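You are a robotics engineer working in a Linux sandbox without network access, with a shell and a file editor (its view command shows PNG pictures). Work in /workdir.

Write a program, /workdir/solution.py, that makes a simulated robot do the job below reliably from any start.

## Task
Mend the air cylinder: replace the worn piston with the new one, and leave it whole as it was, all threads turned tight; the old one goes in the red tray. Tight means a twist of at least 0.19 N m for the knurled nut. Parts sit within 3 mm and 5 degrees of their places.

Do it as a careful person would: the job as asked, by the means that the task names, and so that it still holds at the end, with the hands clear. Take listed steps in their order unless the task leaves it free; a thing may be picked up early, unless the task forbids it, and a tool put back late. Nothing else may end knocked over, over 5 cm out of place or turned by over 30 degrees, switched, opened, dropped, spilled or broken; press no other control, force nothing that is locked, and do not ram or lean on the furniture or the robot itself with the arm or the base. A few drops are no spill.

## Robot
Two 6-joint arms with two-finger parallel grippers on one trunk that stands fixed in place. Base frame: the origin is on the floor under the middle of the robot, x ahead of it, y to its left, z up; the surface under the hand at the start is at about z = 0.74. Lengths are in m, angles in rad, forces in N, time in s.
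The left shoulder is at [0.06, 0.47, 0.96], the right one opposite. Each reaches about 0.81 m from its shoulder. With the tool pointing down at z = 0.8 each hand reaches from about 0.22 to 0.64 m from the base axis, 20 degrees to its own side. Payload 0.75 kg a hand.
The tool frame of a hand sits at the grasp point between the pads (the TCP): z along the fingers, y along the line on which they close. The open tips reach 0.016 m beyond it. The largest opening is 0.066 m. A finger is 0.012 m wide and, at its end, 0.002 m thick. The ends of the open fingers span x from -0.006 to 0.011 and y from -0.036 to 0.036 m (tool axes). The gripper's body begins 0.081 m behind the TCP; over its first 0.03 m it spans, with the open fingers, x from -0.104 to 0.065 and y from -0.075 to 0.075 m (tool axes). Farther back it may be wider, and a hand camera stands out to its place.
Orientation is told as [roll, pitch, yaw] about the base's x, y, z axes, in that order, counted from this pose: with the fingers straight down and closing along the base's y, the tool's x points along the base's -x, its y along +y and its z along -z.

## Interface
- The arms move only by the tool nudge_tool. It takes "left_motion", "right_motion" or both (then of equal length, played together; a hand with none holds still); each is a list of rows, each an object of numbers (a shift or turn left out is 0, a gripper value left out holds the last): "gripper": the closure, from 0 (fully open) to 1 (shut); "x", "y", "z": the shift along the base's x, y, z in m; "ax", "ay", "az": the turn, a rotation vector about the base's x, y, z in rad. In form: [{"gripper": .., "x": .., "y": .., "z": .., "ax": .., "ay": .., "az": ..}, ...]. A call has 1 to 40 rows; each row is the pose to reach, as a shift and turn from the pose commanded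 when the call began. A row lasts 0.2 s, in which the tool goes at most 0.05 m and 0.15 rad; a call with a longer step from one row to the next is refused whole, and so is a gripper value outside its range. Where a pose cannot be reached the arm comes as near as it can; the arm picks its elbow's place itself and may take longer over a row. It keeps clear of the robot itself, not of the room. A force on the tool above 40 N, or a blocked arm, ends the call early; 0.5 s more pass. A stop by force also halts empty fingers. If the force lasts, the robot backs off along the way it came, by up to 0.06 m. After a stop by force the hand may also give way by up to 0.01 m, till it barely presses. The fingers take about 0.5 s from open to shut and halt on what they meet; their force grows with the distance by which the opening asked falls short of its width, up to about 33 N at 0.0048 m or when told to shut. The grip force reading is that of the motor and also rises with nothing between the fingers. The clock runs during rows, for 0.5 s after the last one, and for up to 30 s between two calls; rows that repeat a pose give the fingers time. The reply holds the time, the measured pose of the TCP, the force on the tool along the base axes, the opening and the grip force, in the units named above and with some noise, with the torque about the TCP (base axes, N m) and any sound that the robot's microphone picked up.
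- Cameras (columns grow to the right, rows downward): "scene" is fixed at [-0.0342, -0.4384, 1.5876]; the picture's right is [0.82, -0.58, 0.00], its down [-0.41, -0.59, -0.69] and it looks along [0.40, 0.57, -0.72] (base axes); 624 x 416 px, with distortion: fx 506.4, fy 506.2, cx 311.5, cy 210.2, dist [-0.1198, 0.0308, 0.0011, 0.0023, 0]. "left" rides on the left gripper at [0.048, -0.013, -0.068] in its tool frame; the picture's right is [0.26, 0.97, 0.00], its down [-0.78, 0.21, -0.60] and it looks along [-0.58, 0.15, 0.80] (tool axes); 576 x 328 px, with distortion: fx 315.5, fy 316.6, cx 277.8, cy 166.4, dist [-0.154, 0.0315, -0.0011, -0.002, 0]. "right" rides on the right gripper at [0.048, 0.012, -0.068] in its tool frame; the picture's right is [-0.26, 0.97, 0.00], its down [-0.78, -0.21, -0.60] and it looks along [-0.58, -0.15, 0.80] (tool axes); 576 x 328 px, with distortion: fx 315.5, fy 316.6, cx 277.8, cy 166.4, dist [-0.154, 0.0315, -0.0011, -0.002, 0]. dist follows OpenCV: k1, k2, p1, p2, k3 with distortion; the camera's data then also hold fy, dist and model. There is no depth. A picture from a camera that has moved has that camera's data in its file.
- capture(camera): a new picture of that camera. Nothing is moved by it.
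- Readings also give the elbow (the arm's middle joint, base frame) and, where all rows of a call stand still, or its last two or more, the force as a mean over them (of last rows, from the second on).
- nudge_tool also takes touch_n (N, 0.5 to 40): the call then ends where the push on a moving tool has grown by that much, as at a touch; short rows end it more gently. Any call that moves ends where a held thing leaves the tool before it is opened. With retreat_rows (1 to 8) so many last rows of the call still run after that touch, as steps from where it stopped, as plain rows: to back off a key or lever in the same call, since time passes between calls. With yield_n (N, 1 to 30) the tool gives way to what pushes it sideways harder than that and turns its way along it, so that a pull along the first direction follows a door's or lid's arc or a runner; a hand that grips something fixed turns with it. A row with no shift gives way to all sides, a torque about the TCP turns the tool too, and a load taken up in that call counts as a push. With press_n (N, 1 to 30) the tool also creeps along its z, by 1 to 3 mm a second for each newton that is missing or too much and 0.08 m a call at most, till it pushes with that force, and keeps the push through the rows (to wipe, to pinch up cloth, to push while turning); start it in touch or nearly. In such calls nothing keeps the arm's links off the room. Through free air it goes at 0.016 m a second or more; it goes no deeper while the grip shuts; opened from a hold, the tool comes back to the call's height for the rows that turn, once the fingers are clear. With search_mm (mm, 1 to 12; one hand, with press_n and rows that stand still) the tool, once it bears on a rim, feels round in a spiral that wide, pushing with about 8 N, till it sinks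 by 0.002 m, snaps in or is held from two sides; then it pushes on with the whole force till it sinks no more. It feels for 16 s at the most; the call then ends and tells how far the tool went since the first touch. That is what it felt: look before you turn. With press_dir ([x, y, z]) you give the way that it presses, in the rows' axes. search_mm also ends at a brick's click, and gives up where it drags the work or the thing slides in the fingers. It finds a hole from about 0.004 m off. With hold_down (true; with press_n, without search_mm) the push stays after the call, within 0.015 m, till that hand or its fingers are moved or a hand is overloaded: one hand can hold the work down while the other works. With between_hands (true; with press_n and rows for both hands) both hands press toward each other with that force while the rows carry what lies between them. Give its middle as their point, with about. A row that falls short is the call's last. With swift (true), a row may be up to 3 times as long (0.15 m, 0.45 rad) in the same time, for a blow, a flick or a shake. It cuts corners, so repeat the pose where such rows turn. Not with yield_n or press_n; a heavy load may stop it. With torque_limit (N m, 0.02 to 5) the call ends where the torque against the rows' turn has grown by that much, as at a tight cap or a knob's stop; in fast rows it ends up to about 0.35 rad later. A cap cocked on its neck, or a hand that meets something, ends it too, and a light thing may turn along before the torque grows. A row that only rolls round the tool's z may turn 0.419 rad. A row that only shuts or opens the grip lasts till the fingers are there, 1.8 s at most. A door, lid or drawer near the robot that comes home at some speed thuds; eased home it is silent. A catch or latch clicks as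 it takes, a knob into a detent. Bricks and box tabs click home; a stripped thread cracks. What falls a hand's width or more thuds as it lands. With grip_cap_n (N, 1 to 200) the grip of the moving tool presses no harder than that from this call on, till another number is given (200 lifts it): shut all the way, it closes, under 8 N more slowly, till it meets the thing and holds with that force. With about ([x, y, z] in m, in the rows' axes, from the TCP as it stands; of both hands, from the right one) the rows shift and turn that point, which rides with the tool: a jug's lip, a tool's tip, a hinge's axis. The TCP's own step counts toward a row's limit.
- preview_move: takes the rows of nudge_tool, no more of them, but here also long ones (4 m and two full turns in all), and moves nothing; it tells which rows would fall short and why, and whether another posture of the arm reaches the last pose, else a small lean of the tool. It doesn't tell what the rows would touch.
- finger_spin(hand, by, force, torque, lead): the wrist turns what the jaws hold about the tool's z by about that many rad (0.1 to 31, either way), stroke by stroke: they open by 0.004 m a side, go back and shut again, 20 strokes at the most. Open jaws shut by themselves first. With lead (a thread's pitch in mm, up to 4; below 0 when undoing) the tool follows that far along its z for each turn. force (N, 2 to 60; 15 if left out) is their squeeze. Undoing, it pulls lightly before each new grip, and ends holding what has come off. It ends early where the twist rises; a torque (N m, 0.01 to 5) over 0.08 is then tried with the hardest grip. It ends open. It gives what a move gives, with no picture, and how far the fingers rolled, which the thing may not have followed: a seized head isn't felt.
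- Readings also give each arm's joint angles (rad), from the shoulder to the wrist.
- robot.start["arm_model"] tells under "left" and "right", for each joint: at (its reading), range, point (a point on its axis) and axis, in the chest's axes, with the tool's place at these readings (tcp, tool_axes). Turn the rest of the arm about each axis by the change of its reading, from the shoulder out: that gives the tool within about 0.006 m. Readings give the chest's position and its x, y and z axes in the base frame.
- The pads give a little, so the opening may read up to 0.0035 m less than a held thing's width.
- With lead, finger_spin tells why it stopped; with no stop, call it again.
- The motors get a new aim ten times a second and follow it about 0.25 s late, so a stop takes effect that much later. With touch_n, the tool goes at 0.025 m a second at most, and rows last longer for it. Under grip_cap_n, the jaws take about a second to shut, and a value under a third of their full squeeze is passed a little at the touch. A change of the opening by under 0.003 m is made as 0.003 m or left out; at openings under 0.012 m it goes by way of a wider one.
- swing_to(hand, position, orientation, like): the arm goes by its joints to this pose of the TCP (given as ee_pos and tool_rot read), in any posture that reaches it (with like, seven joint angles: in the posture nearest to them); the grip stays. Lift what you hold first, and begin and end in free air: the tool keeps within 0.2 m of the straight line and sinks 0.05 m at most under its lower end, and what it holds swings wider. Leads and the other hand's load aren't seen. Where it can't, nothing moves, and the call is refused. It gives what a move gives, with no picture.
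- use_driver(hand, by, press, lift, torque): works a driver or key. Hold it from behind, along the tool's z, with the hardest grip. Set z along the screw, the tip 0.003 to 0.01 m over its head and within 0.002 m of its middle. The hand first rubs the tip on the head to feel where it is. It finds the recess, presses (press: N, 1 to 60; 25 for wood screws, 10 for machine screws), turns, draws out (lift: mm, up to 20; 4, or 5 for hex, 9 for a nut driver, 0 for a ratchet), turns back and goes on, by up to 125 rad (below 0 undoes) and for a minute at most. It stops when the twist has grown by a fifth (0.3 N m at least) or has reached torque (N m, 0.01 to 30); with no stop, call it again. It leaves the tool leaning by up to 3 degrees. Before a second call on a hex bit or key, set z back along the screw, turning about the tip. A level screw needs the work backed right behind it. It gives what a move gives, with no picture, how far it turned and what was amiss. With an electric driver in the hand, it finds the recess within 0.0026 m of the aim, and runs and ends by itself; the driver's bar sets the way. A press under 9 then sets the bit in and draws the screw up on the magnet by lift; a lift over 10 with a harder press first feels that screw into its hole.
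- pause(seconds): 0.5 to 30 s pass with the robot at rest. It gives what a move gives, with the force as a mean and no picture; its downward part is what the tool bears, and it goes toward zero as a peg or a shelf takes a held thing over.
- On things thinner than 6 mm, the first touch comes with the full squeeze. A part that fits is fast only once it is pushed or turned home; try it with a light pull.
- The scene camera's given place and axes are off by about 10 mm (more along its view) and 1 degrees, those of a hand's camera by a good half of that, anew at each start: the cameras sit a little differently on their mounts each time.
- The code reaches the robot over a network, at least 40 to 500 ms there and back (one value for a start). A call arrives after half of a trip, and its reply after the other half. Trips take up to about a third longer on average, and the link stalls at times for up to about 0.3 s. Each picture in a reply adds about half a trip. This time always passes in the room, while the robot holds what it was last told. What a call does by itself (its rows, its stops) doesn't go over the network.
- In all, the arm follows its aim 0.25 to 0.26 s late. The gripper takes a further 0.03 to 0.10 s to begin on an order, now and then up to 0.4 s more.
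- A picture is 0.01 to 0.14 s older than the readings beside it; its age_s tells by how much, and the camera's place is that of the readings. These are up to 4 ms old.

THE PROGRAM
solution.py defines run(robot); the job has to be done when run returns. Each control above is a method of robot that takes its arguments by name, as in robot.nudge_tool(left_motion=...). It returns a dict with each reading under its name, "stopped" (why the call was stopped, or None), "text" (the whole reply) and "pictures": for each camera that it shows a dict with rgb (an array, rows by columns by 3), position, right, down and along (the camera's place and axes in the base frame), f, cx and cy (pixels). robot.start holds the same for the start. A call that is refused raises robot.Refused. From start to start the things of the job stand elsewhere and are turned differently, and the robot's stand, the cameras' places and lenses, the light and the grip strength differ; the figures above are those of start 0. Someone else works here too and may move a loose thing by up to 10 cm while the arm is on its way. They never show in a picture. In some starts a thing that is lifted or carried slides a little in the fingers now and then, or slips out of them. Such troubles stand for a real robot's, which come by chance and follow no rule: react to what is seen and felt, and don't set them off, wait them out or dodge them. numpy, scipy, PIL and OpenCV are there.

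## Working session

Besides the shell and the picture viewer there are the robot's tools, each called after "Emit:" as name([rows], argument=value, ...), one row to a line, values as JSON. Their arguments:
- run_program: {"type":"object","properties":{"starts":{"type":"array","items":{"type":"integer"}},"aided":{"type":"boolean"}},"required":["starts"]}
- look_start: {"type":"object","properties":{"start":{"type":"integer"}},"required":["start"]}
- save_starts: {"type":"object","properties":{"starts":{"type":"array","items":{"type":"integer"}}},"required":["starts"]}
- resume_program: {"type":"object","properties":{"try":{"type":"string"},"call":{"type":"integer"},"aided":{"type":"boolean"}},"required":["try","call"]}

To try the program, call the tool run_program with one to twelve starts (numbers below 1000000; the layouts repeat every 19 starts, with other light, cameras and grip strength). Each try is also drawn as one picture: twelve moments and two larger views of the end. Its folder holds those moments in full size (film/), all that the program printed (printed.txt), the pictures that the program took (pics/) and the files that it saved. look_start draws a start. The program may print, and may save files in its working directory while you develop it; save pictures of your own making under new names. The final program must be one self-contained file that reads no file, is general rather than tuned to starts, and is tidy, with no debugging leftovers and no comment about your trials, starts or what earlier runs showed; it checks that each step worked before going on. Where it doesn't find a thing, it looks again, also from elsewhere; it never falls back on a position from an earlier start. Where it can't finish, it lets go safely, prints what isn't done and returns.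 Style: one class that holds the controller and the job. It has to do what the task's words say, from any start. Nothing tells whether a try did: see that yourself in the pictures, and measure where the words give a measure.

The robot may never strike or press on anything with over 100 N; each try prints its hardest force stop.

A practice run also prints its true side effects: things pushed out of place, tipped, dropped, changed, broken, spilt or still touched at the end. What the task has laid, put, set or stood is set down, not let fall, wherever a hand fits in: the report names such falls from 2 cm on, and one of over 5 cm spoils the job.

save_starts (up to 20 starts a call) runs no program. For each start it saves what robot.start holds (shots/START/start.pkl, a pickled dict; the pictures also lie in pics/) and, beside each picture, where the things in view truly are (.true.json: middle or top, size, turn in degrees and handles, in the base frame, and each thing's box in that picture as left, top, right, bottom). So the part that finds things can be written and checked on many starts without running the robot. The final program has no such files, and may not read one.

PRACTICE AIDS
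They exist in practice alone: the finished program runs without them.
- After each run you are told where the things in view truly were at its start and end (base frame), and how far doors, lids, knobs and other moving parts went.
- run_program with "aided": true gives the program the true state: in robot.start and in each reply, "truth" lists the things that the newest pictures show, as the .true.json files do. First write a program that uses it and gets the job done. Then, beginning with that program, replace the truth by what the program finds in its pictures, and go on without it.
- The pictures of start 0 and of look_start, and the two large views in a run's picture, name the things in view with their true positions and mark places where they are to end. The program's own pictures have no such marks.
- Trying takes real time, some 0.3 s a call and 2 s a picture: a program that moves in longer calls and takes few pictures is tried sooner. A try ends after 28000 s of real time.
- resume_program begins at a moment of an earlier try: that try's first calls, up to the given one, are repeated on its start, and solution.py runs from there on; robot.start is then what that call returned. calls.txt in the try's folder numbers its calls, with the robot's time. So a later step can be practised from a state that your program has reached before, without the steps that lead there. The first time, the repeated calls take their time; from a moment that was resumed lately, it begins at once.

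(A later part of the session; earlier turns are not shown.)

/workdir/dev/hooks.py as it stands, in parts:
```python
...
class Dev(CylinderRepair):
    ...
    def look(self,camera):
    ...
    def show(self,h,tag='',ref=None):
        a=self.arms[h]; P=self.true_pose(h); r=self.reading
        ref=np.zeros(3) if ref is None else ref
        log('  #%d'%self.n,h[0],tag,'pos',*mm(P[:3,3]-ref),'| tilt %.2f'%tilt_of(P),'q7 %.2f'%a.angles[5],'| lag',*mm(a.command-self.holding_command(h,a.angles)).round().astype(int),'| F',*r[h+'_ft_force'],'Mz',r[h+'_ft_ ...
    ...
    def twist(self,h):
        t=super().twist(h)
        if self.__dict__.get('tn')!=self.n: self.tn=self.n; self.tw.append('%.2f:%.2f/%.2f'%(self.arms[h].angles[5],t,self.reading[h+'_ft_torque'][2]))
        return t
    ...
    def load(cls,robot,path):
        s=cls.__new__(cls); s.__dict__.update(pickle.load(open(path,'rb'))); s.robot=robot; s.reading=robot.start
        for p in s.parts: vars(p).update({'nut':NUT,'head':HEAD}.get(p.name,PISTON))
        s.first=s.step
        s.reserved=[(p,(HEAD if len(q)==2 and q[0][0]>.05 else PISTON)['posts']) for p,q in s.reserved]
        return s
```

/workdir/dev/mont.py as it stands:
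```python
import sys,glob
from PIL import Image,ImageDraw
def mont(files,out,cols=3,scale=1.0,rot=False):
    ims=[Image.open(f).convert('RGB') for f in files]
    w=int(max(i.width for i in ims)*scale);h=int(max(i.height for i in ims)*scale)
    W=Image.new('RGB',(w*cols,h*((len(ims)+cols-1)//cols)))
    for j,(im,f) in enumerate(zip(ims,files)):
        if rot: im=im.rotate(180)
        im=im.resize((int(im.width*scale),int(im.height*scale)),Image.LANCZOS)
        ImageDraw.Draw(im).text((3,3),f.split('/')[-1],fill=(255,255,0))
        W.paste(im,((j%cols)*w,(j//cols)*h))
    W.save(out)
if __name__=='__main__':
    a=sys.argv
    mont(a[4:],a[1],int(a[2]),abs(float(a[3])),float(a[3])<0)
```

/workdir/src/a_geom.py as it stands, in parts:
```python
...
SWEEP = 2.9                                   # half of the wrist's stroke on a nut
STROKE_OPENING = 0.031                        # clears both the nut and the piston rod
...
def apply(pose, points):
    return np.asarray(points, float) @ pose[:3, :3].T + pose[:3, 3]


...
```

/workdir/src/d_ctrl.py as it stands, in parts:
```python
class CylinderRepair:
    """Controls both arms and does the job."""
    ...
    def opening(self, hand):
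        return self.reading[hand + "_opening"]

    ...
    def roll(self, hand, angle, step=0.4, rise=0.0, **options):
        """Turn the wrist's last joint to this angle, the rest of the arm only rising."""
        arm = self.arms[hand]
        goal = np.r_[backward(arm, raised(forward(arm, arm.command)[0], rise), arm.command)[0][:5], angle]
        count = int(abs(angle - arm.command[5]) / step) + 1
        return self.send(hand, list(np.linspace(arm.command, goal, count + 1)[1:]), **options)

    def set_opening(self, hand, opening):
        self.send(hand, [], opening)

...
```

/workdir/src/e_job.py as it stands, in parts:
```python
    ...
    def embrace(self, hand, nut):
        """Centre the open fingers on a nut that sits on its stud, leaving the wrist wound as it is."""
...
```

```bash
cd /workdir; sed -n '331,$p' src/e_job.py; cat dev/hooks.py dev/full.py dev/build.sh dev/ed.py dev/lib.py
```

```text
            trip = self.locate(part, plan)
            if not arrived():
                self.pick(trip.hand, part, trip.lean)
                if trip.home:
                    put_home(trip.hand, part)
                else:
                    self.put_aside(trip.hand, trip.place)
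            return False

        self.persist(attempt, "move the " + part.name)

    def align(self, hand, height):
        """Hold the part upright this far above its seat, after a fresh look at both."""
        part = self.arms[hand].part
        self.sight_cylinder(self.measure_grip(hand))
        if tilt_of(self.carrying(hand, raised(self.cylinder @ part.seat, height)) @ self.arms[hand].grip) > 0.1:
            raise RuntimeError("the %s has tilted in the fingers" % part.name)
        self.move(hand, self.carrying(hand, raised(self.cylinder @ part.seat, height)), speed=0.04)

    def pass_rim(self, hand, rim, depth, wiggle):
        """Lower the held part past a rim that it may catch on, this far above its seat; feel round if it does."""
        part = self.arms[hand].part
        target = raised(self.cylinder @ part.seat, rim - depth)
        for attempt in range(3):
            if attempt:
                self.move(hand, self.carrying(hand, raised(target, depth + 0.008)), speed=0.04)
                self.align(hand, rim + 0.004)
            self.move(hand, self.carrying(hand, target), speed=0.02)
            for size in (0.0, 0.5 * wiggle, wiggle):
                if size:
                    circle_round = [target @ frame(size * heading(angle), turn(12 * size * np.sin(1.5 * angle) * UP))
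                                    for angle in np.linspace(0, 4 * np.pi, 25)]
                    self.follow(hand, [self.carrying(hand, pose) for pose in circle_round + [target]])
                if part.pose[2, 3] < target[2, 3] + depth - 0.0035:
                    return
        raise RuntimeError("the %s does not go in" % part.name)

    # ------------------------------------------------------------------------------ the nuts

    def nut_height(self, nut):
        return float(np.clip(nut.pose[2, 3] - self.cylinder[2, 3], 0, THREAD))

    def embrace(self, hand, nut):
        """Centre the open fingers on a nut that sits on its stud, leaving the wrist wound as it is."""
        nut.pose = raised(self.cylinder @ nut.seat, self.nut_height(nut))
        lean = self.lean_at(hand, nut, nut.pose, True)
        goal = raised(self.grasp_pose(hand, nut, lean), max(0.005 + 0.008 * lean - self.nut_height(nut), 0))
        goal = goal @ frame(axes=turn((self.arms[hand].angles[5] - self.solve(hand, goal)[5]) * UP))
        for _ in range(3):
            miss = self.true_pose(hand)[:3, 3] - goal[:3, 3]
            if norm(miss[:2]) < 0.002 and abs(miss[2]) < 0.0028:
                return
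            self.move(hand, goal, speed=0.04)

    def stroke(self, hand, nut, start, end, push=0.0, **options):
        """Take a new grip on a nut and turn it by rolling the wrist from start to end."""
        self.set_opening(hand, STROKE_OPENING)
        self.embrace(hand, nut)
        self.roll(hand, start)
        self.roll(hand, end, opening=0.0, rise=0.6 * LEAD * (start - end) - push, **options)
        if not self.holds(hand, nut):
            raise RuntimeError("the fingers came off a nut")
        nut.pose = raised(nut.pose, LEAD * (start - self.arms[hand].angles[5]))

    def unscrew(self, hand, nut):
        """Turn a nut till a light pull lifts it; it ends gripped."""
        for _ in range(12):
            self.stroke(hand, nut, SWEEP, -SWEEP)
            if self.nut_height(nut) > THREAD - 0.0003:
                before = self.true_pose(hand)
                self.rise(hand, 0.015, 0.04)
                lifted = self.true_pose(hand)[2, 3] - before[2, 3]
                if lifted > 0.0065 and self.reading[hand + "_ft_force"][2] > -10:
                    nut.pose = raised(self.cylinder @ nut.seat, THREAD + lifted)
                    return
                self.move(hand, before, speed=0.04)
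        raise RuntimeError("a nut does not come off")

    def run_on(self, hand, nut):
        """Set the held nut on its stud and run it down to just above the head."""
        arm, seat = self.arms[hand], self.cylinder @ nut.seat
        self.travel(hand, self.carrying(hand, raised(seat, STUD_TOP + 0.018)))
        self.align(hand, STUD_TOP + 0.006)
        self.pass_rim(hand, STUD_TOP, STUD_TOP - THREAD + 0.001, 0.002)
        arm.part, nut.pose = None, raised(seat, THREAD)
        for count in range(8):
            half = min((self.nut_height(nut) - 0.0005) / LEAD / 2, SWEEP)
            if half > 0.3:
                self.stroke(hand, nut, -half, half, push=0.01 * (count == 0), torque_limit=0.2)
        self.set_opening(hand, STROKE_OPENING)
        self.rise(hand, 0.05)

    def twist(self, hand):
        """The twist that the wrist exerts, from how far it lags behind its command."""
        arm = self.arms[hand]
        return (arm.command[5] - arm.sag[5] - arm.angles[5]) * STIFFNESS[5]

    def tighten(self, nut, twist):
        """Turn a nut till it resists with this twist, and note how far it gave; tells whether it does."""
        self.fit(nut, self.run_on)
        trip = self.trip_to_look(nut)
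        arm, nut.gave = self.arms[trip.hand], 0.0
        for _ in range(8):
            self.stroke(trip.hand, nut, -1.0, -1.0)
            while arm.command[5] < 1.0 and self.twist(trip.hand) < twist:
                step = 0.08 if self.twist(trip.hand) > 0.09 or nut.gave < 0.2 else 0.2
                self.roll(trip.hand, arm.command[5] + step)
                nut.gave += step
            if self.twist(trip.hand) >= twist:
                self.roll(trip.hand, arm.angles[5])
                self.set_opening(trip.hand, STROKE_OPENING)
                self.rise(trip.hand, 0.05)
                return True
        raise RuntimeError("a nut does not get tight")

    # ------------------------------------------------------------------------------ the job

    def survey(self):
        for hand in HANDS:
            self.anchor(hand)
            for _ in range(3):
                if self.calibrate_camera(hand):
                    break
                self.roll(hand, self.arms[hand].angles[5] + 0.4, opening=FULL_OPENING)
            self.park(hand)
        self.find_cylinder()
        for hand in HANDS:
            self.park(hand)
        views = self.overview()
        for view in views:
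            fit = fit_standing(view, self.cylinder_shapes(), [self.cylinder], 30, [0.02, 0.02, 0.012, 0.015, 0.015, 0.03])
            if fit.score > 0.55 and fit.count > 200:
                self.corrections[view.camera] = self.cylinder @ inverse(fit.place)
                view.pose = self.corrections[view.camera] @ view.pose
                self.note_bench(view)
        self.find_tray(views)
        for view in chain(views, self.sweep(self.cylinder[:3, 3], 0.2)):
            self.new.pose = self.scan(view, self.new)
            if self.new.pose is not None:
                break
        else:
            raise RuntimeError("the new piston is not to be found")
        for part, plan in ((self.worn, self.trip_home), (self.new, self.trip_home), (self.head, self.trip_aside)):
            with suppress(RuntimeError):
                self.reserved.append((plan(part).place, part.posts))

    def on_bench(self, part):
        return part.pose[2, 3] + part.foot < TABLE + 0.008

    def take_off(self, part):
        self.bring(part, self.trip_aside, lambda: self.on_bench(part))

    def remove_nuts(self):
        left = list(self.nuts)
        while left:
            left.sort(key=lambda nut: self.arms[self.trip_to_look(nut).hand].parked)
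            self.take_off(left.pop(0))

    def remove_head(self):
        self.take_off(self.head)
        self.reserved = []

    def in_tray(self):
        if not self.on_bench(self.worn):
            return False
        self.find_tray(self.overview())
        return (np.abs(apply(inverse(self.tray), self.worn.pose[:3, 3])[:2]) < TRAY_SIZE[:2] / 2 - 0.03).all()

    def lay_in_tray(self, hand, part):
        for _ in range(4):
            tray = self.tray
            self.travel(hand, self.carrying(hand, raised(tray, TRAY_SIZE[2] + 0.03)))
            self.find_tray([self.measure_grip(hand)] + self.overview())
            if apart(tray, self.tray) < 0.012:
                break
        if tilt_of(self.carrying(hand, self.tray) @ self.arms[hand].grip) > 0.2:
            raise RuntimeError("the tray is out of the %s arm's reach" % hand)
        self.set_down(hand, self.home(part))

    def remove_piston(self):
        self.bring(self.worn, self.trip_home, self.in_tray, self.lay_in_tray)

    def lower_piston(self, hand, part):
        seat, rim = self.cylinder @ part.seat, MOUTH_TOP - BORE_FLOOR
        self.travel(hand, self.carrying(hand, raised(seat, part.draw)))
        self.align(hand, rim + 0.014)
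        self.align(hand, rim + 0.006)
        self.pass_rim(hand, rim, 0.012, 0.005)
        self.pass_rim(hand, 0.008, 0.011, 0.003)
        self.release(hand)

    def lower_head(self, hand, part):
        self.travel(hand, self.carrying(hand, raised(self.cylinder, part.draw + 0.005)))
        self.align(hand, ROD_TOP - part.foot + 0.006)
        self.pass_rim(hand, ROD_TOP - part.foot, 0.012, 0.004)
        self.align(hand, STUD_TOP - part.foot + 0.006)
        self.pass_rim(hand, STUD_TOP - part.foot, 0.01, 0.004)
        self.pass_rim(hand, 0.007, 0.01, 0.002)
        self.release(hand)

    def fit(self, part, place):
        self.bring(part, self.trip_home, lambda: self.height_on_seat(part) < 0.003, place)

    def fit_piston(self):
        self.fit(self.new, self.lower_piston)

    def fit_head(self):
        self.fit(self.head, self.lower_head)
        self.head.seated = True

    def fit_nuts(self):
        for nut in self.nuts:
            self.fit(nut, self.run_on)

    def tighten_nuts(self):
        """Crosswise: all snug, then round after round till none gives any more."""
        for twist in (SNUG, TIGHT, TIGHT, TIGHT):
            for nut in self.nuts:
                self.persist(lambda: self.tighten(nut, twist), "tighten a nut")
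            if twist == TIGHT and max(nut.gave for nut in self.nuts[:3]) < 0.35:
                return

    def steps(self):
        return [("finding the parts", self.survey), ("taking off the nuts", self.remove_nuts),
                ("lifting off the head", self.remove_head), ("putting the worn piston in the tray", self.remove_piston),
                ("fitting the new piston", self.fit_piston), ("fitting the head", self.fit_head),
                ("running on the nuts", self.fit_nuts), ("tightening the nuts", self.tighten_nuts)]

    def run(self):
        steps = self.steps()
        try:
            while steps:
                steps[0][1]()
                steps.pop(0)
            print("The cylinder is mended.")
        except RuntimeError as trouble:
            print("Stopped because %s. Not done: %s." % (trouble, ", ".join(name for name, _ in steps)))
            self.recover()
        for hand in HANDS:
            with suppress(RuntimeError):
                self.park(hand)


def run(robot):
    CylinderRepair(robot).run()

import sys, pickle, time, os, traceback, copy
np.set_printoptions(precision=4,suppress=True,linewidth=220)
_LOG=open('dev.log','w',buffering=1)
def log(*a): print(*a,file=_LOG)
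def mm(v): return np.round(np.asarray(v)*1e3,1)
def overlay(view,items,name,sc=2):
    im=cv2.resize((255*(view.image.clip(0,255)/255.)**.75).astype(np.uint8),None,fx=sc,fy=sc,interpolation=cv2.INTER_CUBIC)
    for (shapes,pose),col in zip(items,((0,255,0),(255,0,255),(0,255,255),(255,255,0))*3):
        e=visible_edges(view,shapes,pose,[i for i in items if i[0] is not shapes])
        for p in project(view,apply(pose,e[:,:3])): cv2.circle(im,tuple(np.round((p+.5)*sc-.5).astype(int).tolist()),1,col,-1)
    cv2.imwrite(name,im[...,::-1])
_fs=fit_standing; _fe=fit_edges; _ft=fit_tray; FITS=[]; EFITS=[]
def fit_standing(*a,**k):
    f=_fs(*a,**k); FITS.append((round(f.score,2),f.count)); return f
def fit_edges(*a,**k):
    f=_fe(*a,**k); EFITS.append(f); return f
TN={'nut':'knurled nut','head':'cylinder head'}
class Dev(CylinderRepair):
    n=0; truth=None; shift=None; depth=0
    def call(self,name,**k):
        try: rep=super().call(name,**k)
        except RuntimeError as e: self.n+=1; log('!! REFUSED',name,e); raise
        self.n+=1
        if rep.get('truth'): self.truth=rep['truth']
        extra=[l for l in rep['text'].split('\n') if not l.startswith(('clock','left_','right_','chest','left joints','right joints','taken','stops so far'))]
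        if extra: log('!! #%d t=%s'%(self.n,rep.get('clock')),name,'|',' / '.join(extra)[:230])
        return rep
    def look(self,camera):
        v=super().look(camera); v.n=self.n
        d={k:x for k,x in vars(v).items() if k not in('image','maps')}
        os.makedirs('caps',exist_ok=True); cv2.imwrite('caps/%04d_%s.png'%(self.n,camera),v.image.round().clip(0,255).astype(np.uint8)[...,::-1])
        d['free']=np.packbits(d['free']); d['truth']=self.truth; d['cyl']=self.cylinder
        d['parts']=[(p.pose,p.seated) for p in self.parts]; d['grips']={h:(a.grip if a.part else None) for h,a in self.arms.items()}
        if camera in HANDS: d['tool']=self.true_pose(camera); d['opening']=self.opening(camera)
        pickle.dump(d,open('caps/%04d_%s.pkl'%(self.n,camera),'wb'))
        return v
    def show(self,h,tag='',ref=None):
        a=self.arms[h]; P=self.true_pose(h); r=self.reading
        ref=np.zeros(3) if ref is None else ref
        log('  #%d'%self.n,h[0],tag,'pos',*mm(P[:3,3]-ref),'| tilt %.2f'%tilt_of(P),'q7 %.2f'%a.angles[5],'| lag',*mm(a.command-self.holding_command(h,a.angles)).round().astype(int),'| F',*r[h+'_ft_force'],'Mz',r[h+'_ft_torque'][2],'| open',r[h+'_opening'],r[h+'_finger_force'])
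    def vs(self,part,pose=None):
        pose=part.pose if pose is None else pose
        if not self.truth or self.cylinder is None: return ''
        if self.shift is None:
            t=[t for t in self.truth if t['name']=='cylinder head' and 'centre' in t]
            if not t: return ''
            self.shift=np.r_[np.array(t[0]['centre'][:2])-self.cylinder[:2,3],0]
        c=apply(pose,(0,0,{'nut':.0085,'head':.001}.get(part.name,.0625)))+self.shift
        t=[t for t in self.truth if t['name']==TN.get(part.name,part.name) and 'centre' in t]
        if not t: return 'truth ?'
        t=min(t,key=lambda t:norm(t['centre']-c)); return 'err %s tilt %.1f/%s'%(mm(c-t['centre']),np.degrees(tilt_of(pose)),t['tilt'])
    def rel(self,pose): return None if pose is None else mm(pose[:3,3]-self.cylinder[:3,3])
    def calibrate_camera(self,h):
        EFITS.clear(); r=super().calibrate_camera(h); log('cam',h,round(max(f.score for f in EFITS),2)); return r
    def sight_cylinder(self,view,search=False):
        EFITS.clear(); e=inverse(view.pose)@self.cylinder; r=super().sight_cylinder(view,search)
        f=max(EFITS+[no_fit(e)],key=merit); log('  #%d'%self.n,'sight',view.camera,r,'%.2f'%f.score,f.count,*mm(offset_of(inverse(e)@f.pose))); return r
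    def fit_near(self,view,part):
        FITS.clear(); p=super().fit_near(view,part); log(' #%d'%self.n,'near',part.name,FITS,self.rel(p),self.vs(part,p) if p is not None else 'NONE '+self.vs(part)); return p
    def scan(self,view,part,taken=()):
        FITS.clear(); p=super().scan(view,part,taken); log(' #%d'%self.n,'scan',view.camera,part.name,FITS,self.rel(p),self.vs(part,p) if p is not None else ''); return p
    def find_tray(self,views):
        super().find_tray(views); log(' #%d'%self.n,'tray',self.rel(self.tray),round(np.degrees(bearing(self.tray[:3,0]))),[(np.round(np.array(t['centre'])-self.cylinder[:3,3]-self.shift,3),t['yaw']) for t in self.truth or [] if t['name']=='red tray' and 'centre' in t and self.shift is not None][:1])
    def locate(self,part,plan):
        t=super().locate(part,plan); log(' #%d'%self.n,'located',part.name,t.hand,'lean %.2f'%t.lean,'home' if t.home else self.rel(t.place)); self.dump('l%d'%self.n); return t
    def measure_grip(self,h):
        EFITS.clear(); a=self.arms[h]; g=a.grip; v=super().measure_grip(h); f=max(EFITS,key=merit)
        log('  #%d'%self.n,'grip',a.part.name,'%.2f'%f.score,f.count,len(EFITS),'contact',mm(apply(a.grip,a.part.contact*UP)),'axis',a.grip[:2,2].round(3),'at',self.rel(a.part.pose),self.vs(a.part),'F',self.reading[h+'_ft_force']); return v
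    def stroke(self,h,nut,s,e,**o):
        try: super().stroke(h,nut,s,e,**o)
        finally: self.show(h,'stroke %.1f h=%.1f'%(e,self.nut_height(nut)*1e3),apply(self.cylinder,nut.seat[:3,3]))
    def rise(self,h,height,speed=0.08):
        P=self.true_pose(h); super().rise(h,height,speed)
        if speed<0.05: self.show(h,'rise %.3f'%height,P[:3,3])
    def twist(self,h):
        t=super().twist(h)
        if self.__dict__.get('tn')!=self.n: self.tn=self.n; self.tw.append('%.2f:%.2f/%.2f'%(self.arms[h].angles[5],t,self.reading[h+'_ft_torque'][2]))
        return t
    def tighten(self,nut,tw):
        self.tw=[]
        try: r=super().tighten(nut,tw); log(' tightened',self.nuts.index(nut),tw,round(nut.gave,2)); return r
        finally: log('   ',*self.tw)
    inrim=False
    def follow(self,h,poses,**o):
        super().follow(h,poses,**o)
        if self.inrim: p=self.arms[h].part; self.show(h,'rim %d part %s'%(len(poses),mm(p.pose[:3,3]-(self.cylinder@p.seat)[:3,3])),poses[-1][:3,3])
    def pass_rim(self,h,rim,depth,w):
        self.inrim=True; log('  pass_rim',rim,depth)
        try: super().pass_rim(h,rim,depth,w)
        finally: self.inrim=False
    def set_down(self,h,target,yaw=None):
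        log(' #%d set_down'%self.n,self.arms[h].part.name,self.rel(target)); super().set_down(h,target,yaw)
    def release(self,h):
        p=self.arms[h].part; self.show(h,'release z=%s'%mm(p.pose[2,3]+p.foot-TABLE)); super().release(h)
    def recover(self):
        e=sys.exc_info(); log('!! RECOVER',e[1],'|',' '.join(f.name for f in traceback.extract_tb(e[2]))); super().recover()
    def steps(self):
        def wrap_(k,name,f):
            def g():
                log('== #%d t=%s %s cpu %.0f'%(self.n,self.reading['clock'],name,time.process_time())); self.step=k; self.dump('s%d'%k); f()
            return name,g
        return [wrap_(k,n,f) for k,(n,f) in enumerate(super().steps())][self.first:self.last]
    first=0; last=99
    def dump(self,name):
        d={k:v for k,v in self.__dict__.items() if k not in('robot','reading')}
        pickle.dump(d,open(name+'.pkl','wb'))
    @classmethod
    def load(cls,robot,path):
        s=cls.__new__(cls); s.__dict__.update(pickle.load(open(path,'rb'))); s.robot=robot; s.reading=robot.start
        for p in s.parts: vars(p).update({'nut':NUT,'head':HEAD}.get(p.name,PISTON))
        s.first=s.step
        s.reserved=[(p,(HEAD if len(q)==2 and q[0][0]>.05 else PISTON)['posts']) for p,q in s.reserved]
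        return s
def run(robot):
    j=Dev(robot); j.truth=robot.start.get('truth'); j.run(); log('END',j.n,j.reading['clock'])
#!/bin/bash
cd /workdir; cat src/*.py dev/hooks.py "$@" > solution.py; python3 -m py_compile solution.py
def sub(p,old,new):
    s=open(p).read(); assert s.count(old)>=1,(p,old); open(p,'w').write(s.replace(old,new))
def cut(p,a,b,new):
    s=open(p).read(); i=s.index(a); k=s.index(b,i+1); open(p,'w').write(s[:i]+new+s[k:])
A,B,C,D,J,H=['/workdir/'+f for f in ('src/a_geom.py','src/b_vision.py','src/c_parts.py','src/d_ctrl.py','src/e_job.py','dev/hooks.py')]
import pickle,glob,sys,time
exec(''.join(open(f).read() for f in sorted(glob.glob('/workdir/src/*.py'))))
np.set_printoptions(precision=4,suppress=True,linewidth=220)
def mm(v): return np.round(np.asarray(v)*1e3,1)
def loadcap(run,n):
    f=glob.glob('/workdir/runs/%s/caps/%04d_*.pkl'%(run,n))[0]
    d=pickle.load(open(f,'rb')); im=cv2.imread(f[:-3]+'png')[...,::-1].astype(np.float32)
    v=Record(**d); v.image=np.ascontiguousarray(im); v.maps=None
    v.free=np.unpackbits(d['free'])[:im.shape[0]*im.shape[1]].reshape(im.shape[:2]).copy()
    return v
def loadjob(run,k):
    s=CylinderRepair.__new__(CylinderRepair); s.__dict__.update(pickle.load(open('/workdir/runs/%s/s%d.pkl'%(run,k),'rb')))
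    for p in s.parts: vars(p).update({'nut':NUT,'head':HEAD}.get(p.name,PISTON))
    return s
def overlay(view,items,name=None,sc=2):
    im=cv2.resize((255*(view.image.clip(0,255)/255.)**.75).astype(np.uint8),None,fx=sc,fy=sc,interpolation=cv2.INTER_CUBIC)
    for (shapes,pose),col in zip(items,((0,255,0),(255,0,255),(0,255,255),(255,255,0))*3):
        e=visible_edges(view,shapes,pose,[i for i in items if i[0] is not shapes])
        for p in project(view,apply(pose,e[:,:3])): cv2.circle(im,tuple(np.round((p+.5)*sc-.5).astype(int).tolist()),1,col,-1)
    if name: cv2.imwrite(name,im[...,::-1])
    return im
def grid(ims,cols,name):
    h=max(i.shape[0] for i in ims); w=max(i.shape[1] for i in ims)
    out=np.zeros((h*((len(ims)+cols-1)//cols),w*cols,3),np.uint8)
    for k,i in enumerate(ims): out[k//cols*h:k//cols*h+i.shape[0],k%cols*w:k%cols*w+i.shape[1]]=i
    cv2.imwrite(name,out[...,::-1])
```

```bash
cd /workdir; ls runs | tail -8; ls runs/024_start4; sed -n 1,70p runs/024_start4/dev.log | cut -c1-260; sed -n 50,62p runs/024_start4/calls.txt | cut -c1-250
```

```text
020_start13
021_start13
022_start0
023_start13
024_start13
024_start18
024_start3
024_start4
calls.txt
caps
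dev.log
film
film.png
l101.pkl
l114.pkl
l124.pkl
l51.pkl
l61.pkl
l71.pkl
l81.pkl
l91.pkl
pics
printed.txt
s0.pkl
s1.pkl
solution.py
== #0 t=0.0 finding the parts cpu 0
cam left 0.91
cam right 0.97
  #17 sight left True 0.85 587 7.9 19.4 -2.1 30.0 -16.7 49.1
  #20 sight left True 0.86 544 -0.3 0.3 -0.2 1.9 -4.3 0.7
  #23 sight left True 0.83 564 1.1 -1.1 0.6 -5.4 -0.0 0.9
  #26 sight left True 0.91 499 -0.3 0.9 -0.1 1.7 0.3 -0.8
  #32 sight right True 0.83 614 8.0 4.1 -2.8 -28.2 5.4 -24.5
  #35 sight right True 0.86 478 0.4 2.1 0.9 -0.9 -3.5 -0.3
  #38 sight right True 0.86 531 0.2 -0.0 -0.7 0.3 -3.0 1.5
  #41 sight right True 0.85 509 0.4 0.4 -0.4 2.7 1.8 2.2
 #47 tray [ 82.3 205.4 -98. ] 78 []
 #47 scan scene new piston [(0.93, 229)] [ -76.1  192.9 -100.8] err [ 2.9  2.6 -2.3] tilt 0.3/0
== #47 t=110.0 taking off the nuts cpu 20
  #51 sight left True 0.86 256 0.7 0.1 -0.0 -1.1 4.1 2.2
 #51 near nut [(0.87, 54), (0.87, 54)] [-38.5 -37.5   0. ] err [-0.5  0.5  0.5] tilt 0.2/0
 #51 located nut left lean 0.00 [-82.7  92.9 -98. ]
!! #55 t=137.5 nudge_tool | stopped in row 8 (left hand): the force on the tool passed its limit at 40 N (the readings are from after the stop); the commanded pose is now the measured one
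  #56 l stroke -2.9 h=0.0 pos -17.2 0.1 25.1 | tilt 0.04 q7 0.99 | lag 2 0 0 2 0 -2 | F 0.6 -1.4 0.3 Mz -0.01 | open 0.0 26.0
!! RECOVER the fingers came off a nut | persist attempt pick unscrew stroke stroke
  #61 sight left True 0.88 259 0.1 0.2 0.0 0.3 2.8 1.0
 #61 near nut [(0.87, 55), (0.86, 54)] [-38.6 -37.5  -0.2] err [-0.6  0.5  0.3] tilt 0.0/0
 #61 located nut left lean 0.00 [-82.7  92.9 -98. ]
!! #65 t=160.9 nudge_tool | stopped in row 9 (left hand): the held thing left the tool; the commanded pose is now the measured one
  #66 l stroke -2.9 h=0.0 pos -14.6 9.9 24.5 | tilt 0.07 q7 0.05 | lag 0 0 0 0 -1 5 | F -1.8 2.7 -0.6 Mz -0.05 | open 0.0 25.8
!! RECOVER the fingers came off a nut | persist attempt pick unscrew stroke stroke
  #71 sight left True 0.88 261 0.1 0.0 0.1 0.7 2.1 2.3
 #71 near nut [(0.92, 57), (0.92, 57)] [-38.6 -37.6  -0.1] err [-0.6  0.4  0.4] tilt 0.1/0
 #71 located nut left lean 0.00 [-82.7  92.9 -98. ]
!! #75 t=182.1 nudge_tool | stopped in row 8 (left hand): the held thing left the tool; the commanded pose is now the measured one
  #76 l stroke -2.9 h=0.0 pos -18.4 -0.4 24.1 | tilt 0.04 q7 0.55 | lag 0 0 1 0 -1 0 | F -1.9 2.3 -0.1 Mz -0.01 | open 0.0 25.7
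!! RECOVER the fingers came off a nut | persist attempt pick unscrew stroke stroke
  #81 sight left True 0.85 255 0.1 0.3 -0.2 1.2 2.3 2.5
 #81 near nut [(0.9, 56), (0.89, 56)] [-38.7 -37.4  -0.1] err [-0.7  0.6  0.4] tilt 0.1/0
 #81 located nut left lean 0.00 [-82.7  92.9 -98. ]
!! #85 t=204.7 nudge_tool | stopped in row 8 (left hand): the held thing left the tool; the commanded pose is now the measured one
  #86 l stroke -2.9 h=0.0 pos -18.1 -0.9 25.3 | tilt 0.04 q7 0.56 | lag 0 0 0 0 0 0 | F -0.9 1.4 -1.8 Mz 0.03 | open 0.0 27.0
!! RECOVER the fingers came off a nut | persist attempt pick unscrew stroke stroke
  #91 sight left True 0.86 257 -0.0 0.2 -0.1 1.5 2.1 1.6
 #91 near nut [(0.92, 58), (0.92, 58)] [-38.9 -37.3   0.2] err [-0.9  0.7  0.7] tilt 0.1/0
 #91 located nut left lean 0.00 [-82.7  92.9 -98. ]
!! #95 t=227.2 nudge_tool | stopped in row 8 (left hand): the held thing left the tool; the commanded pose is now the measured one
  #96 l stroke -2.9 h=0.2 pos -18.3 1.5 24.1 | tilt 0.05 q7 0.49 | lag 0 0 0 0 0 0 | F -1.2 2.3 -0.3 Mz 0.01 | open 0.0 25.3
!! RECOVER the fingers came off a nut | persist attempt pick unscrew stroke stroke
  #101 sight left True 0.87 254 0.2 -0.2 0.3 -0.1 1.7 1.1
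 #101 near nut [(0.9, 57), (0.89, 56)] [-38.9 -37.6   0.7] err [-0.9  0.4  1.2] tilt 0.1/0
 #101 located nut left lean 0.00 [-82.7  92.9 -98. ]
!! #105 t=249.0 nudge_tool | stopped in row 6 (left hand): the held thing left the tool; the commanded pose is now the measured one
  #106 l stroke -2.9 h=0.7 pos -13.9 -10.6 26.3 | tilt 0.01 q7 1.26 | lag 0 0 0 0 -1 0 | F -1.6 2.2 -0.2 Mz 0.0 | open 0.0 25.8
!! RECOVER the fingers came off a nut | persist attempt pick unscrew stroke stroke
  #114 sight left True 0.87 259 0.4 0.4 0.1 2.3 0.7 1.7
 #114 near nut [(0.94, 59), (0.94, 59)] [-38.6 -37.1   0.3] err [-0.6  0.9  0.8] tilt 0.1/0
 #114 located nut left lean 0.00 [-82.7  92.9 -98. ]
!! #118 t=275.3 nudge_tool | stopped in row 8 (left hand): the held thing left the tool; the commanded pose is now the measured one
  #119 l stroke -2.9 h=0.3 pos -18.4 1.2 24.1 | tilt 0.05 q7 0.49 | lag 0 0 1 0 -2 0 | F -0.8 2.2 -0.5 Mz 0.0 | open 0.0 25.6
!! RECOVER the fingers came off a nut | persist attempt pick unscrew stroke stroke
  #124 sight left True 0.90 273 -0.2 -0.1 0.1 -0.9 1.4 0.7
 #124 near nut [(0.89, 55), (0.87, 54)] [-38.9 -37.7  -0. ] err [-0.9  0.3  0.5] tilt 0.1/0
 #124 located nut left lean 0.00 [-82.7  92.9 -98. ]
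!! #128 t=296.9 nudge_tool | stopped in row 8 (left hand): the held thing left the tool; the commanded pose is now the measured one
  #129 l stroke -2.9 h=0.0 pos -18.4 -0.8 25.2 | tilt 0.05 q7 0.52 | lag 0 0 2 -1 -2 0 | F -0.4 1.0 -0.2 Mz 0.0 | open 0.0 26.0
!! RECOVER the fingers came off a nut | persist attempt pick unscrew stroke stroke
!! RECOVER the fingers came off a nut | run g remove_nuts take_off bring persist
END 138 318.1
50 126.0 s nudge_tool
51 126.4 s capture
52 128.5 s nudge_tool
53 131.9 s nudge_tool
54 134.8 s nudge_tool
55 137.5 s nudge_tool
56 138.7 s swing_to
57 139.8 s swing_to
58 141.1 s nudge_tool
59 143.7 s nudge_tool
60 148.7 s nudge_tool
61 149.2 s capture
62 151.6 s nudge_tool
```

View /tmp/o.png

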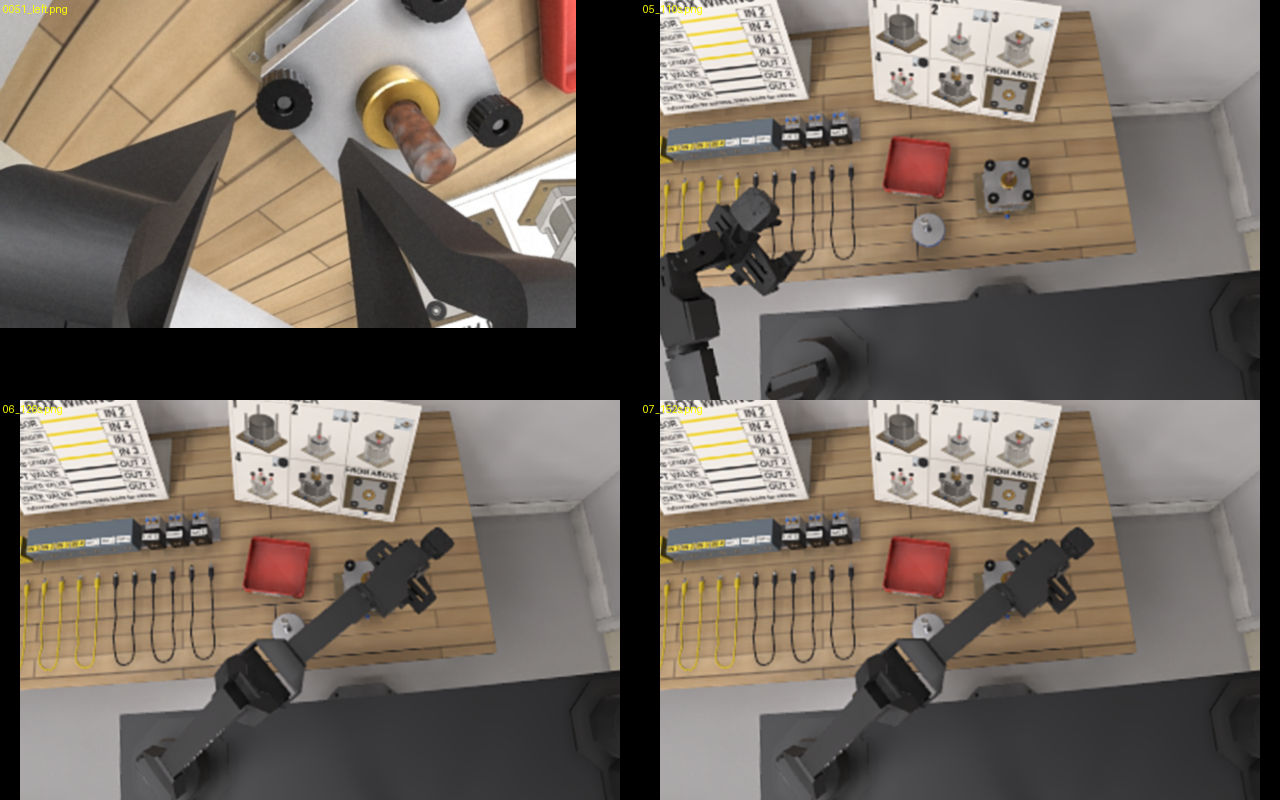

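```bash
cd /workdir; cat > dev/x25.py <<'E'
def run(robot):
    j=Dev.load(robot,'/workdir/runs/024_start4/l51.pkl'); h='left'; nut=j.nuts[0]; a=j.arms[h]
    ref=apply(j.cylinder,nut.seat[:3,3])
    j.set_opening(h,STROKE_OPENING); j.embrace(h,nut); j.show(h,'embrace',ref); j.look(h)
    j.roll(h,SWEEP); j.show(h,'wound',ref); j.look(h)
    j.set_opening(h,0.0); j.show(h,'closed',ref); j.look(h)
    for k in range(22):
        j.roll(h,a.command[5]-0.08); j.show(h,'tw %.2f'%CylinderRepair.twist(j,h),ref)
        if k%5==4: j.look(h)
        if j.opening(h)<.015: break
E
dev/build.sh dev/x25.py; grep -n "left_motion\|nudge" runs/024_start4/calls.txt | head -3
```

```text
4:4 5.3 s nudge_tool
5:5 9.9 s nudge_tool
9:9 15.1 s nudge_tool
```

Emit:
resume_program(try="024_start4", call=51, aided=true)

```text
start 4: the program ran to its end; ended at 162 s after 29 calls; force stops 0; side effects: cy nut2 is still touched; picture: runs/025_start4/film.png
truly, at the start (base frame, m): new piston middle [0.347, 0.23, 0.802], turned 67.0 degrees; cylinder head middle [0.426, 0.04, 0.839], turned -90.0 degrees; knurled nut middle [0.388, 0.078, 0.846], turned -90.0 degrees; knurled nut middle [0.464, 0.078, 0.846], turned -90.0 degrees; knurled nut middle [0.388, 0.002, 0.846], turned -90.0 degrees; knurled nut middle [0.464, 0.002, 0.846], turned -90.0 degrees; worn piston middle [0.426, 0.04, 0.832], turned -90.0 degrees; red tray top [0.505, 0.247, 0.744], turned -102.0 degrees; red tray middle [0.505, 0.247, 0.755], turned -102.0 degrees; black lead middle [0.388, 0.44, 0.743]; black plug middle [0.512, 0.415, 0.746], turned -90.0 degrees; black plug middle [0.512, 0.465, 0.746], turned -90.0 degrees; black lead middle [0.388, 0.54, 0.743]; black plug middle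 [0.512, 0.515, 0.746], turned -90.0 degrees; black plug middle [0.512, 0.565, 0.746], turned -90.0 degrees; cylinder leaflet middle [0.75, 0.124, 0.873], turned -104.0 degrees
truly, at the end (base frame, m): new piston middle [0.347, 0.23, 0.802], turned 67.0 degrees; cylinder head middle [0.426, 0.04, 0.839], turned -90.0 degrees; knurled nut middle [0.388, 0.078, 0.846], turned -90.0 degrees; knurled nut middle [0.464, 0.078, 0.846], turned -90.0 degrees; knurled nut middle [0.388, 0.002, 0.846], turned -109.0 degrees; knurled nut middle [0.464, 0.002, 0.846], turned -90.0 degrees; worn piston middle [0.426, 0.04, 0.832], turned -90.0 degrees; red tray top [0.505, 0.247, 0.744], turned -102.0 degrees; red tray middle [0.505, 0.247, 0.755], turned -102.0 degrees; cylinder leaflet middle [0.75, 0.124, 0.873], turned -104.0 degrees
```

```bash
cd /workdir; cut -c1-200 runs/025_start4/dev.log; python3 dev/mont.py /tmp/o.png 3 0.9 runs/025_start4/caps/*.png
```

```text
  #53 l embrace pos -0.9 0.4 24.9 | tilt 0.00 q7 0.05 | lag 0 10 -5 -2 -1 -4 | F -1.3 3.6 -0.2 Mz 0.01 | open 0.031 0.0
  #55 l wound pos -0.5 0.5 23.3 | tilt 0.00 q7 2.90 | lag 0 10 -11 0 7 3 | F -2.1 2.7 0.0 Mz 0.02 | open 0.031 0.0
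  #57 l closed pos -0.3 0.4 25.0 | tilt 0.00 q7 2.90 | lag 0 9 -4 0 2 -1 | F -3.5 3.6 0.4 Mz -0.01 | open 0.0234 32.9
  #59 l tw -0.15 pos -0.3 0.2 24.8 | tilt 0.00 q7 2.84 | lag 0 9 -5 1 3 -20 | F -0.2 -0.5 1.3 Mz 0.15 | open 0.0233 32.9
  #60 l tw -0.23 pos -0.3 0.2 24.9 | tilt 0.00 q7 2.77 | lag 0 9 -5 0 3 -30 | F -0.6 -0.8 0.8 Mz 0.19 | open 0.0232 32.5
  #61 l tw -0.25 pos -0.3 0.3 25.0 | tilt 0.00 q7 2.69 | lag 0 9 -3 0 1 -32 | F 0.0 0.2 -0.4 Mz 0.29 | open 0.0232 32.6
  #62 l tw -0.31 pos -0.2 0.1 24.9 | tilt 0.00 q7 2.62 | lag 0 9 -5 0 4 -40 | F -1.4 -1.9 2.1 Mz 0.35 | open 0.0232 33.5
  #63 l tw -0.40 pos -0.0 -0.3 24.9 | tilt 0.00 q7 2.55 | lag 0 10 -6 0 6 -52 | F 1.2 -3.3 5.3 Mz 0.39 | open 0.0233 33.2
  #65 l tw -0.42 pos -0.0 -0.3 24.9 | tilt 0.01 q7 2.47 | lag 0 12 -10 -2 10 -54 | F 0.7 -2.0 5.6 Mz 0.45 | open 0.0234 32.9
  #66 l tw -0.41 pos -0.2 -0.5 25.0 | tilt 0.01 q7 2.39 | lag 0 12 -10 -2 10 -54 | F 0.6 -0.1 0.4 Mz 0.44 | open 0.0234 33.3
  #67 l tw -0.34 pos -0.8 -1.5 25.0 | tilt 0.01 q7 2.30 | lag -1 7 0 -4 4 -44 | F -1.7 0.9 0.2 Mz 0.38 | open 0.0236 33.1
  #68 l tw -0.20 pos -1.5 -2.5 25.1 | tilt 0.01 q7 2.21 | lag -4 7 0 -1 5 -26 | F 0.7 -3.9 1.2 Mz 0.12 | open 0.0234 33.1
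  #69 l tw -0.25 pos -2.3 -3.1 24.9 | tilt 0.01 q7 2.13 | lag -6 5 4 -3 3 -32 | F -1.2 -0.6 -0.5 Mz 0.22 | open 0.023 33.4
  #71 l tw -0.27 pos -2.7 -3.6 24.9 | tilt 0.01 q7 2.06 | lag -6 6 3 -4 5 -35 | F -1.1 -1.4 -0.8 Mz 0.32 | open 0.023 32.8
  #72 l tw -0.11 pos -3.8 -4.5 24.9 | tilt 0.01 q7 1.95 | lag -9 6 3 -3 5 -14 | F -0.6 -1.8 2.2 Mz 0.02 | open 0.0226 32.3
  #73 l tw -0.00 pos -5.2 -4.9 25.2 | tilt 0.01 q7 1.86 | lag -11 6 4 -4 2 0 | F -1.5 0.4 0.1 Mz -0.06 | open 0.0215 32.9
  #74 l tw -0.11 pos -6.0 -5.2 24.7 | tilt 0.01 q7 1.79 | lag -12 5 2 -4 2 -14 | F 0.4 -1.9 6.0 Mz 0.06 | open 0.0209 32.5
  #75 l tw -0.19 pos -6.9 -5.3 24.8 | tilt 0.01 q7 1.73 | lag -13 6 2 -5 1 -25 | F -2.8 0.7 0.4 Mz -0.06 | open 0.0204 32.6
  #77 l tw 0.04 pos -9.8 -5.7 24.6 | tilt 0.01 q7 1.61 | lag -17 6 1 -9 -4 6 | F -3.9 1.0 7.0 Mz -0.1 | open 0.017 33.2
  #78 l tw 0.01 pos -10.8 -5.3 24.7 | tilt 0.01 q7 1.54 | lag -18 8 -2 -9 -7 2 | F -5.0 2.1 8.3 Mz -0.05 | open 0.0159 33.0
  #79 l tw -0.36 pos -11.3 -5.2 24.7 | tilt 0.01 q7 1.51 | lag -19 8 -2 -8 -8 -46 | F -6.0 2.2 2.9 Mz 0.37 | open 0.0156 32.6
  #80 l tw -0.05 pos -12.8 -4.1 24.7 | tilt 0.02 q7 1.39 | lag -20 7 -2 -8 -18 -6 | F -8.5 9.0 5.1 Mz 0.01 | open 0.0126 32.4
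```

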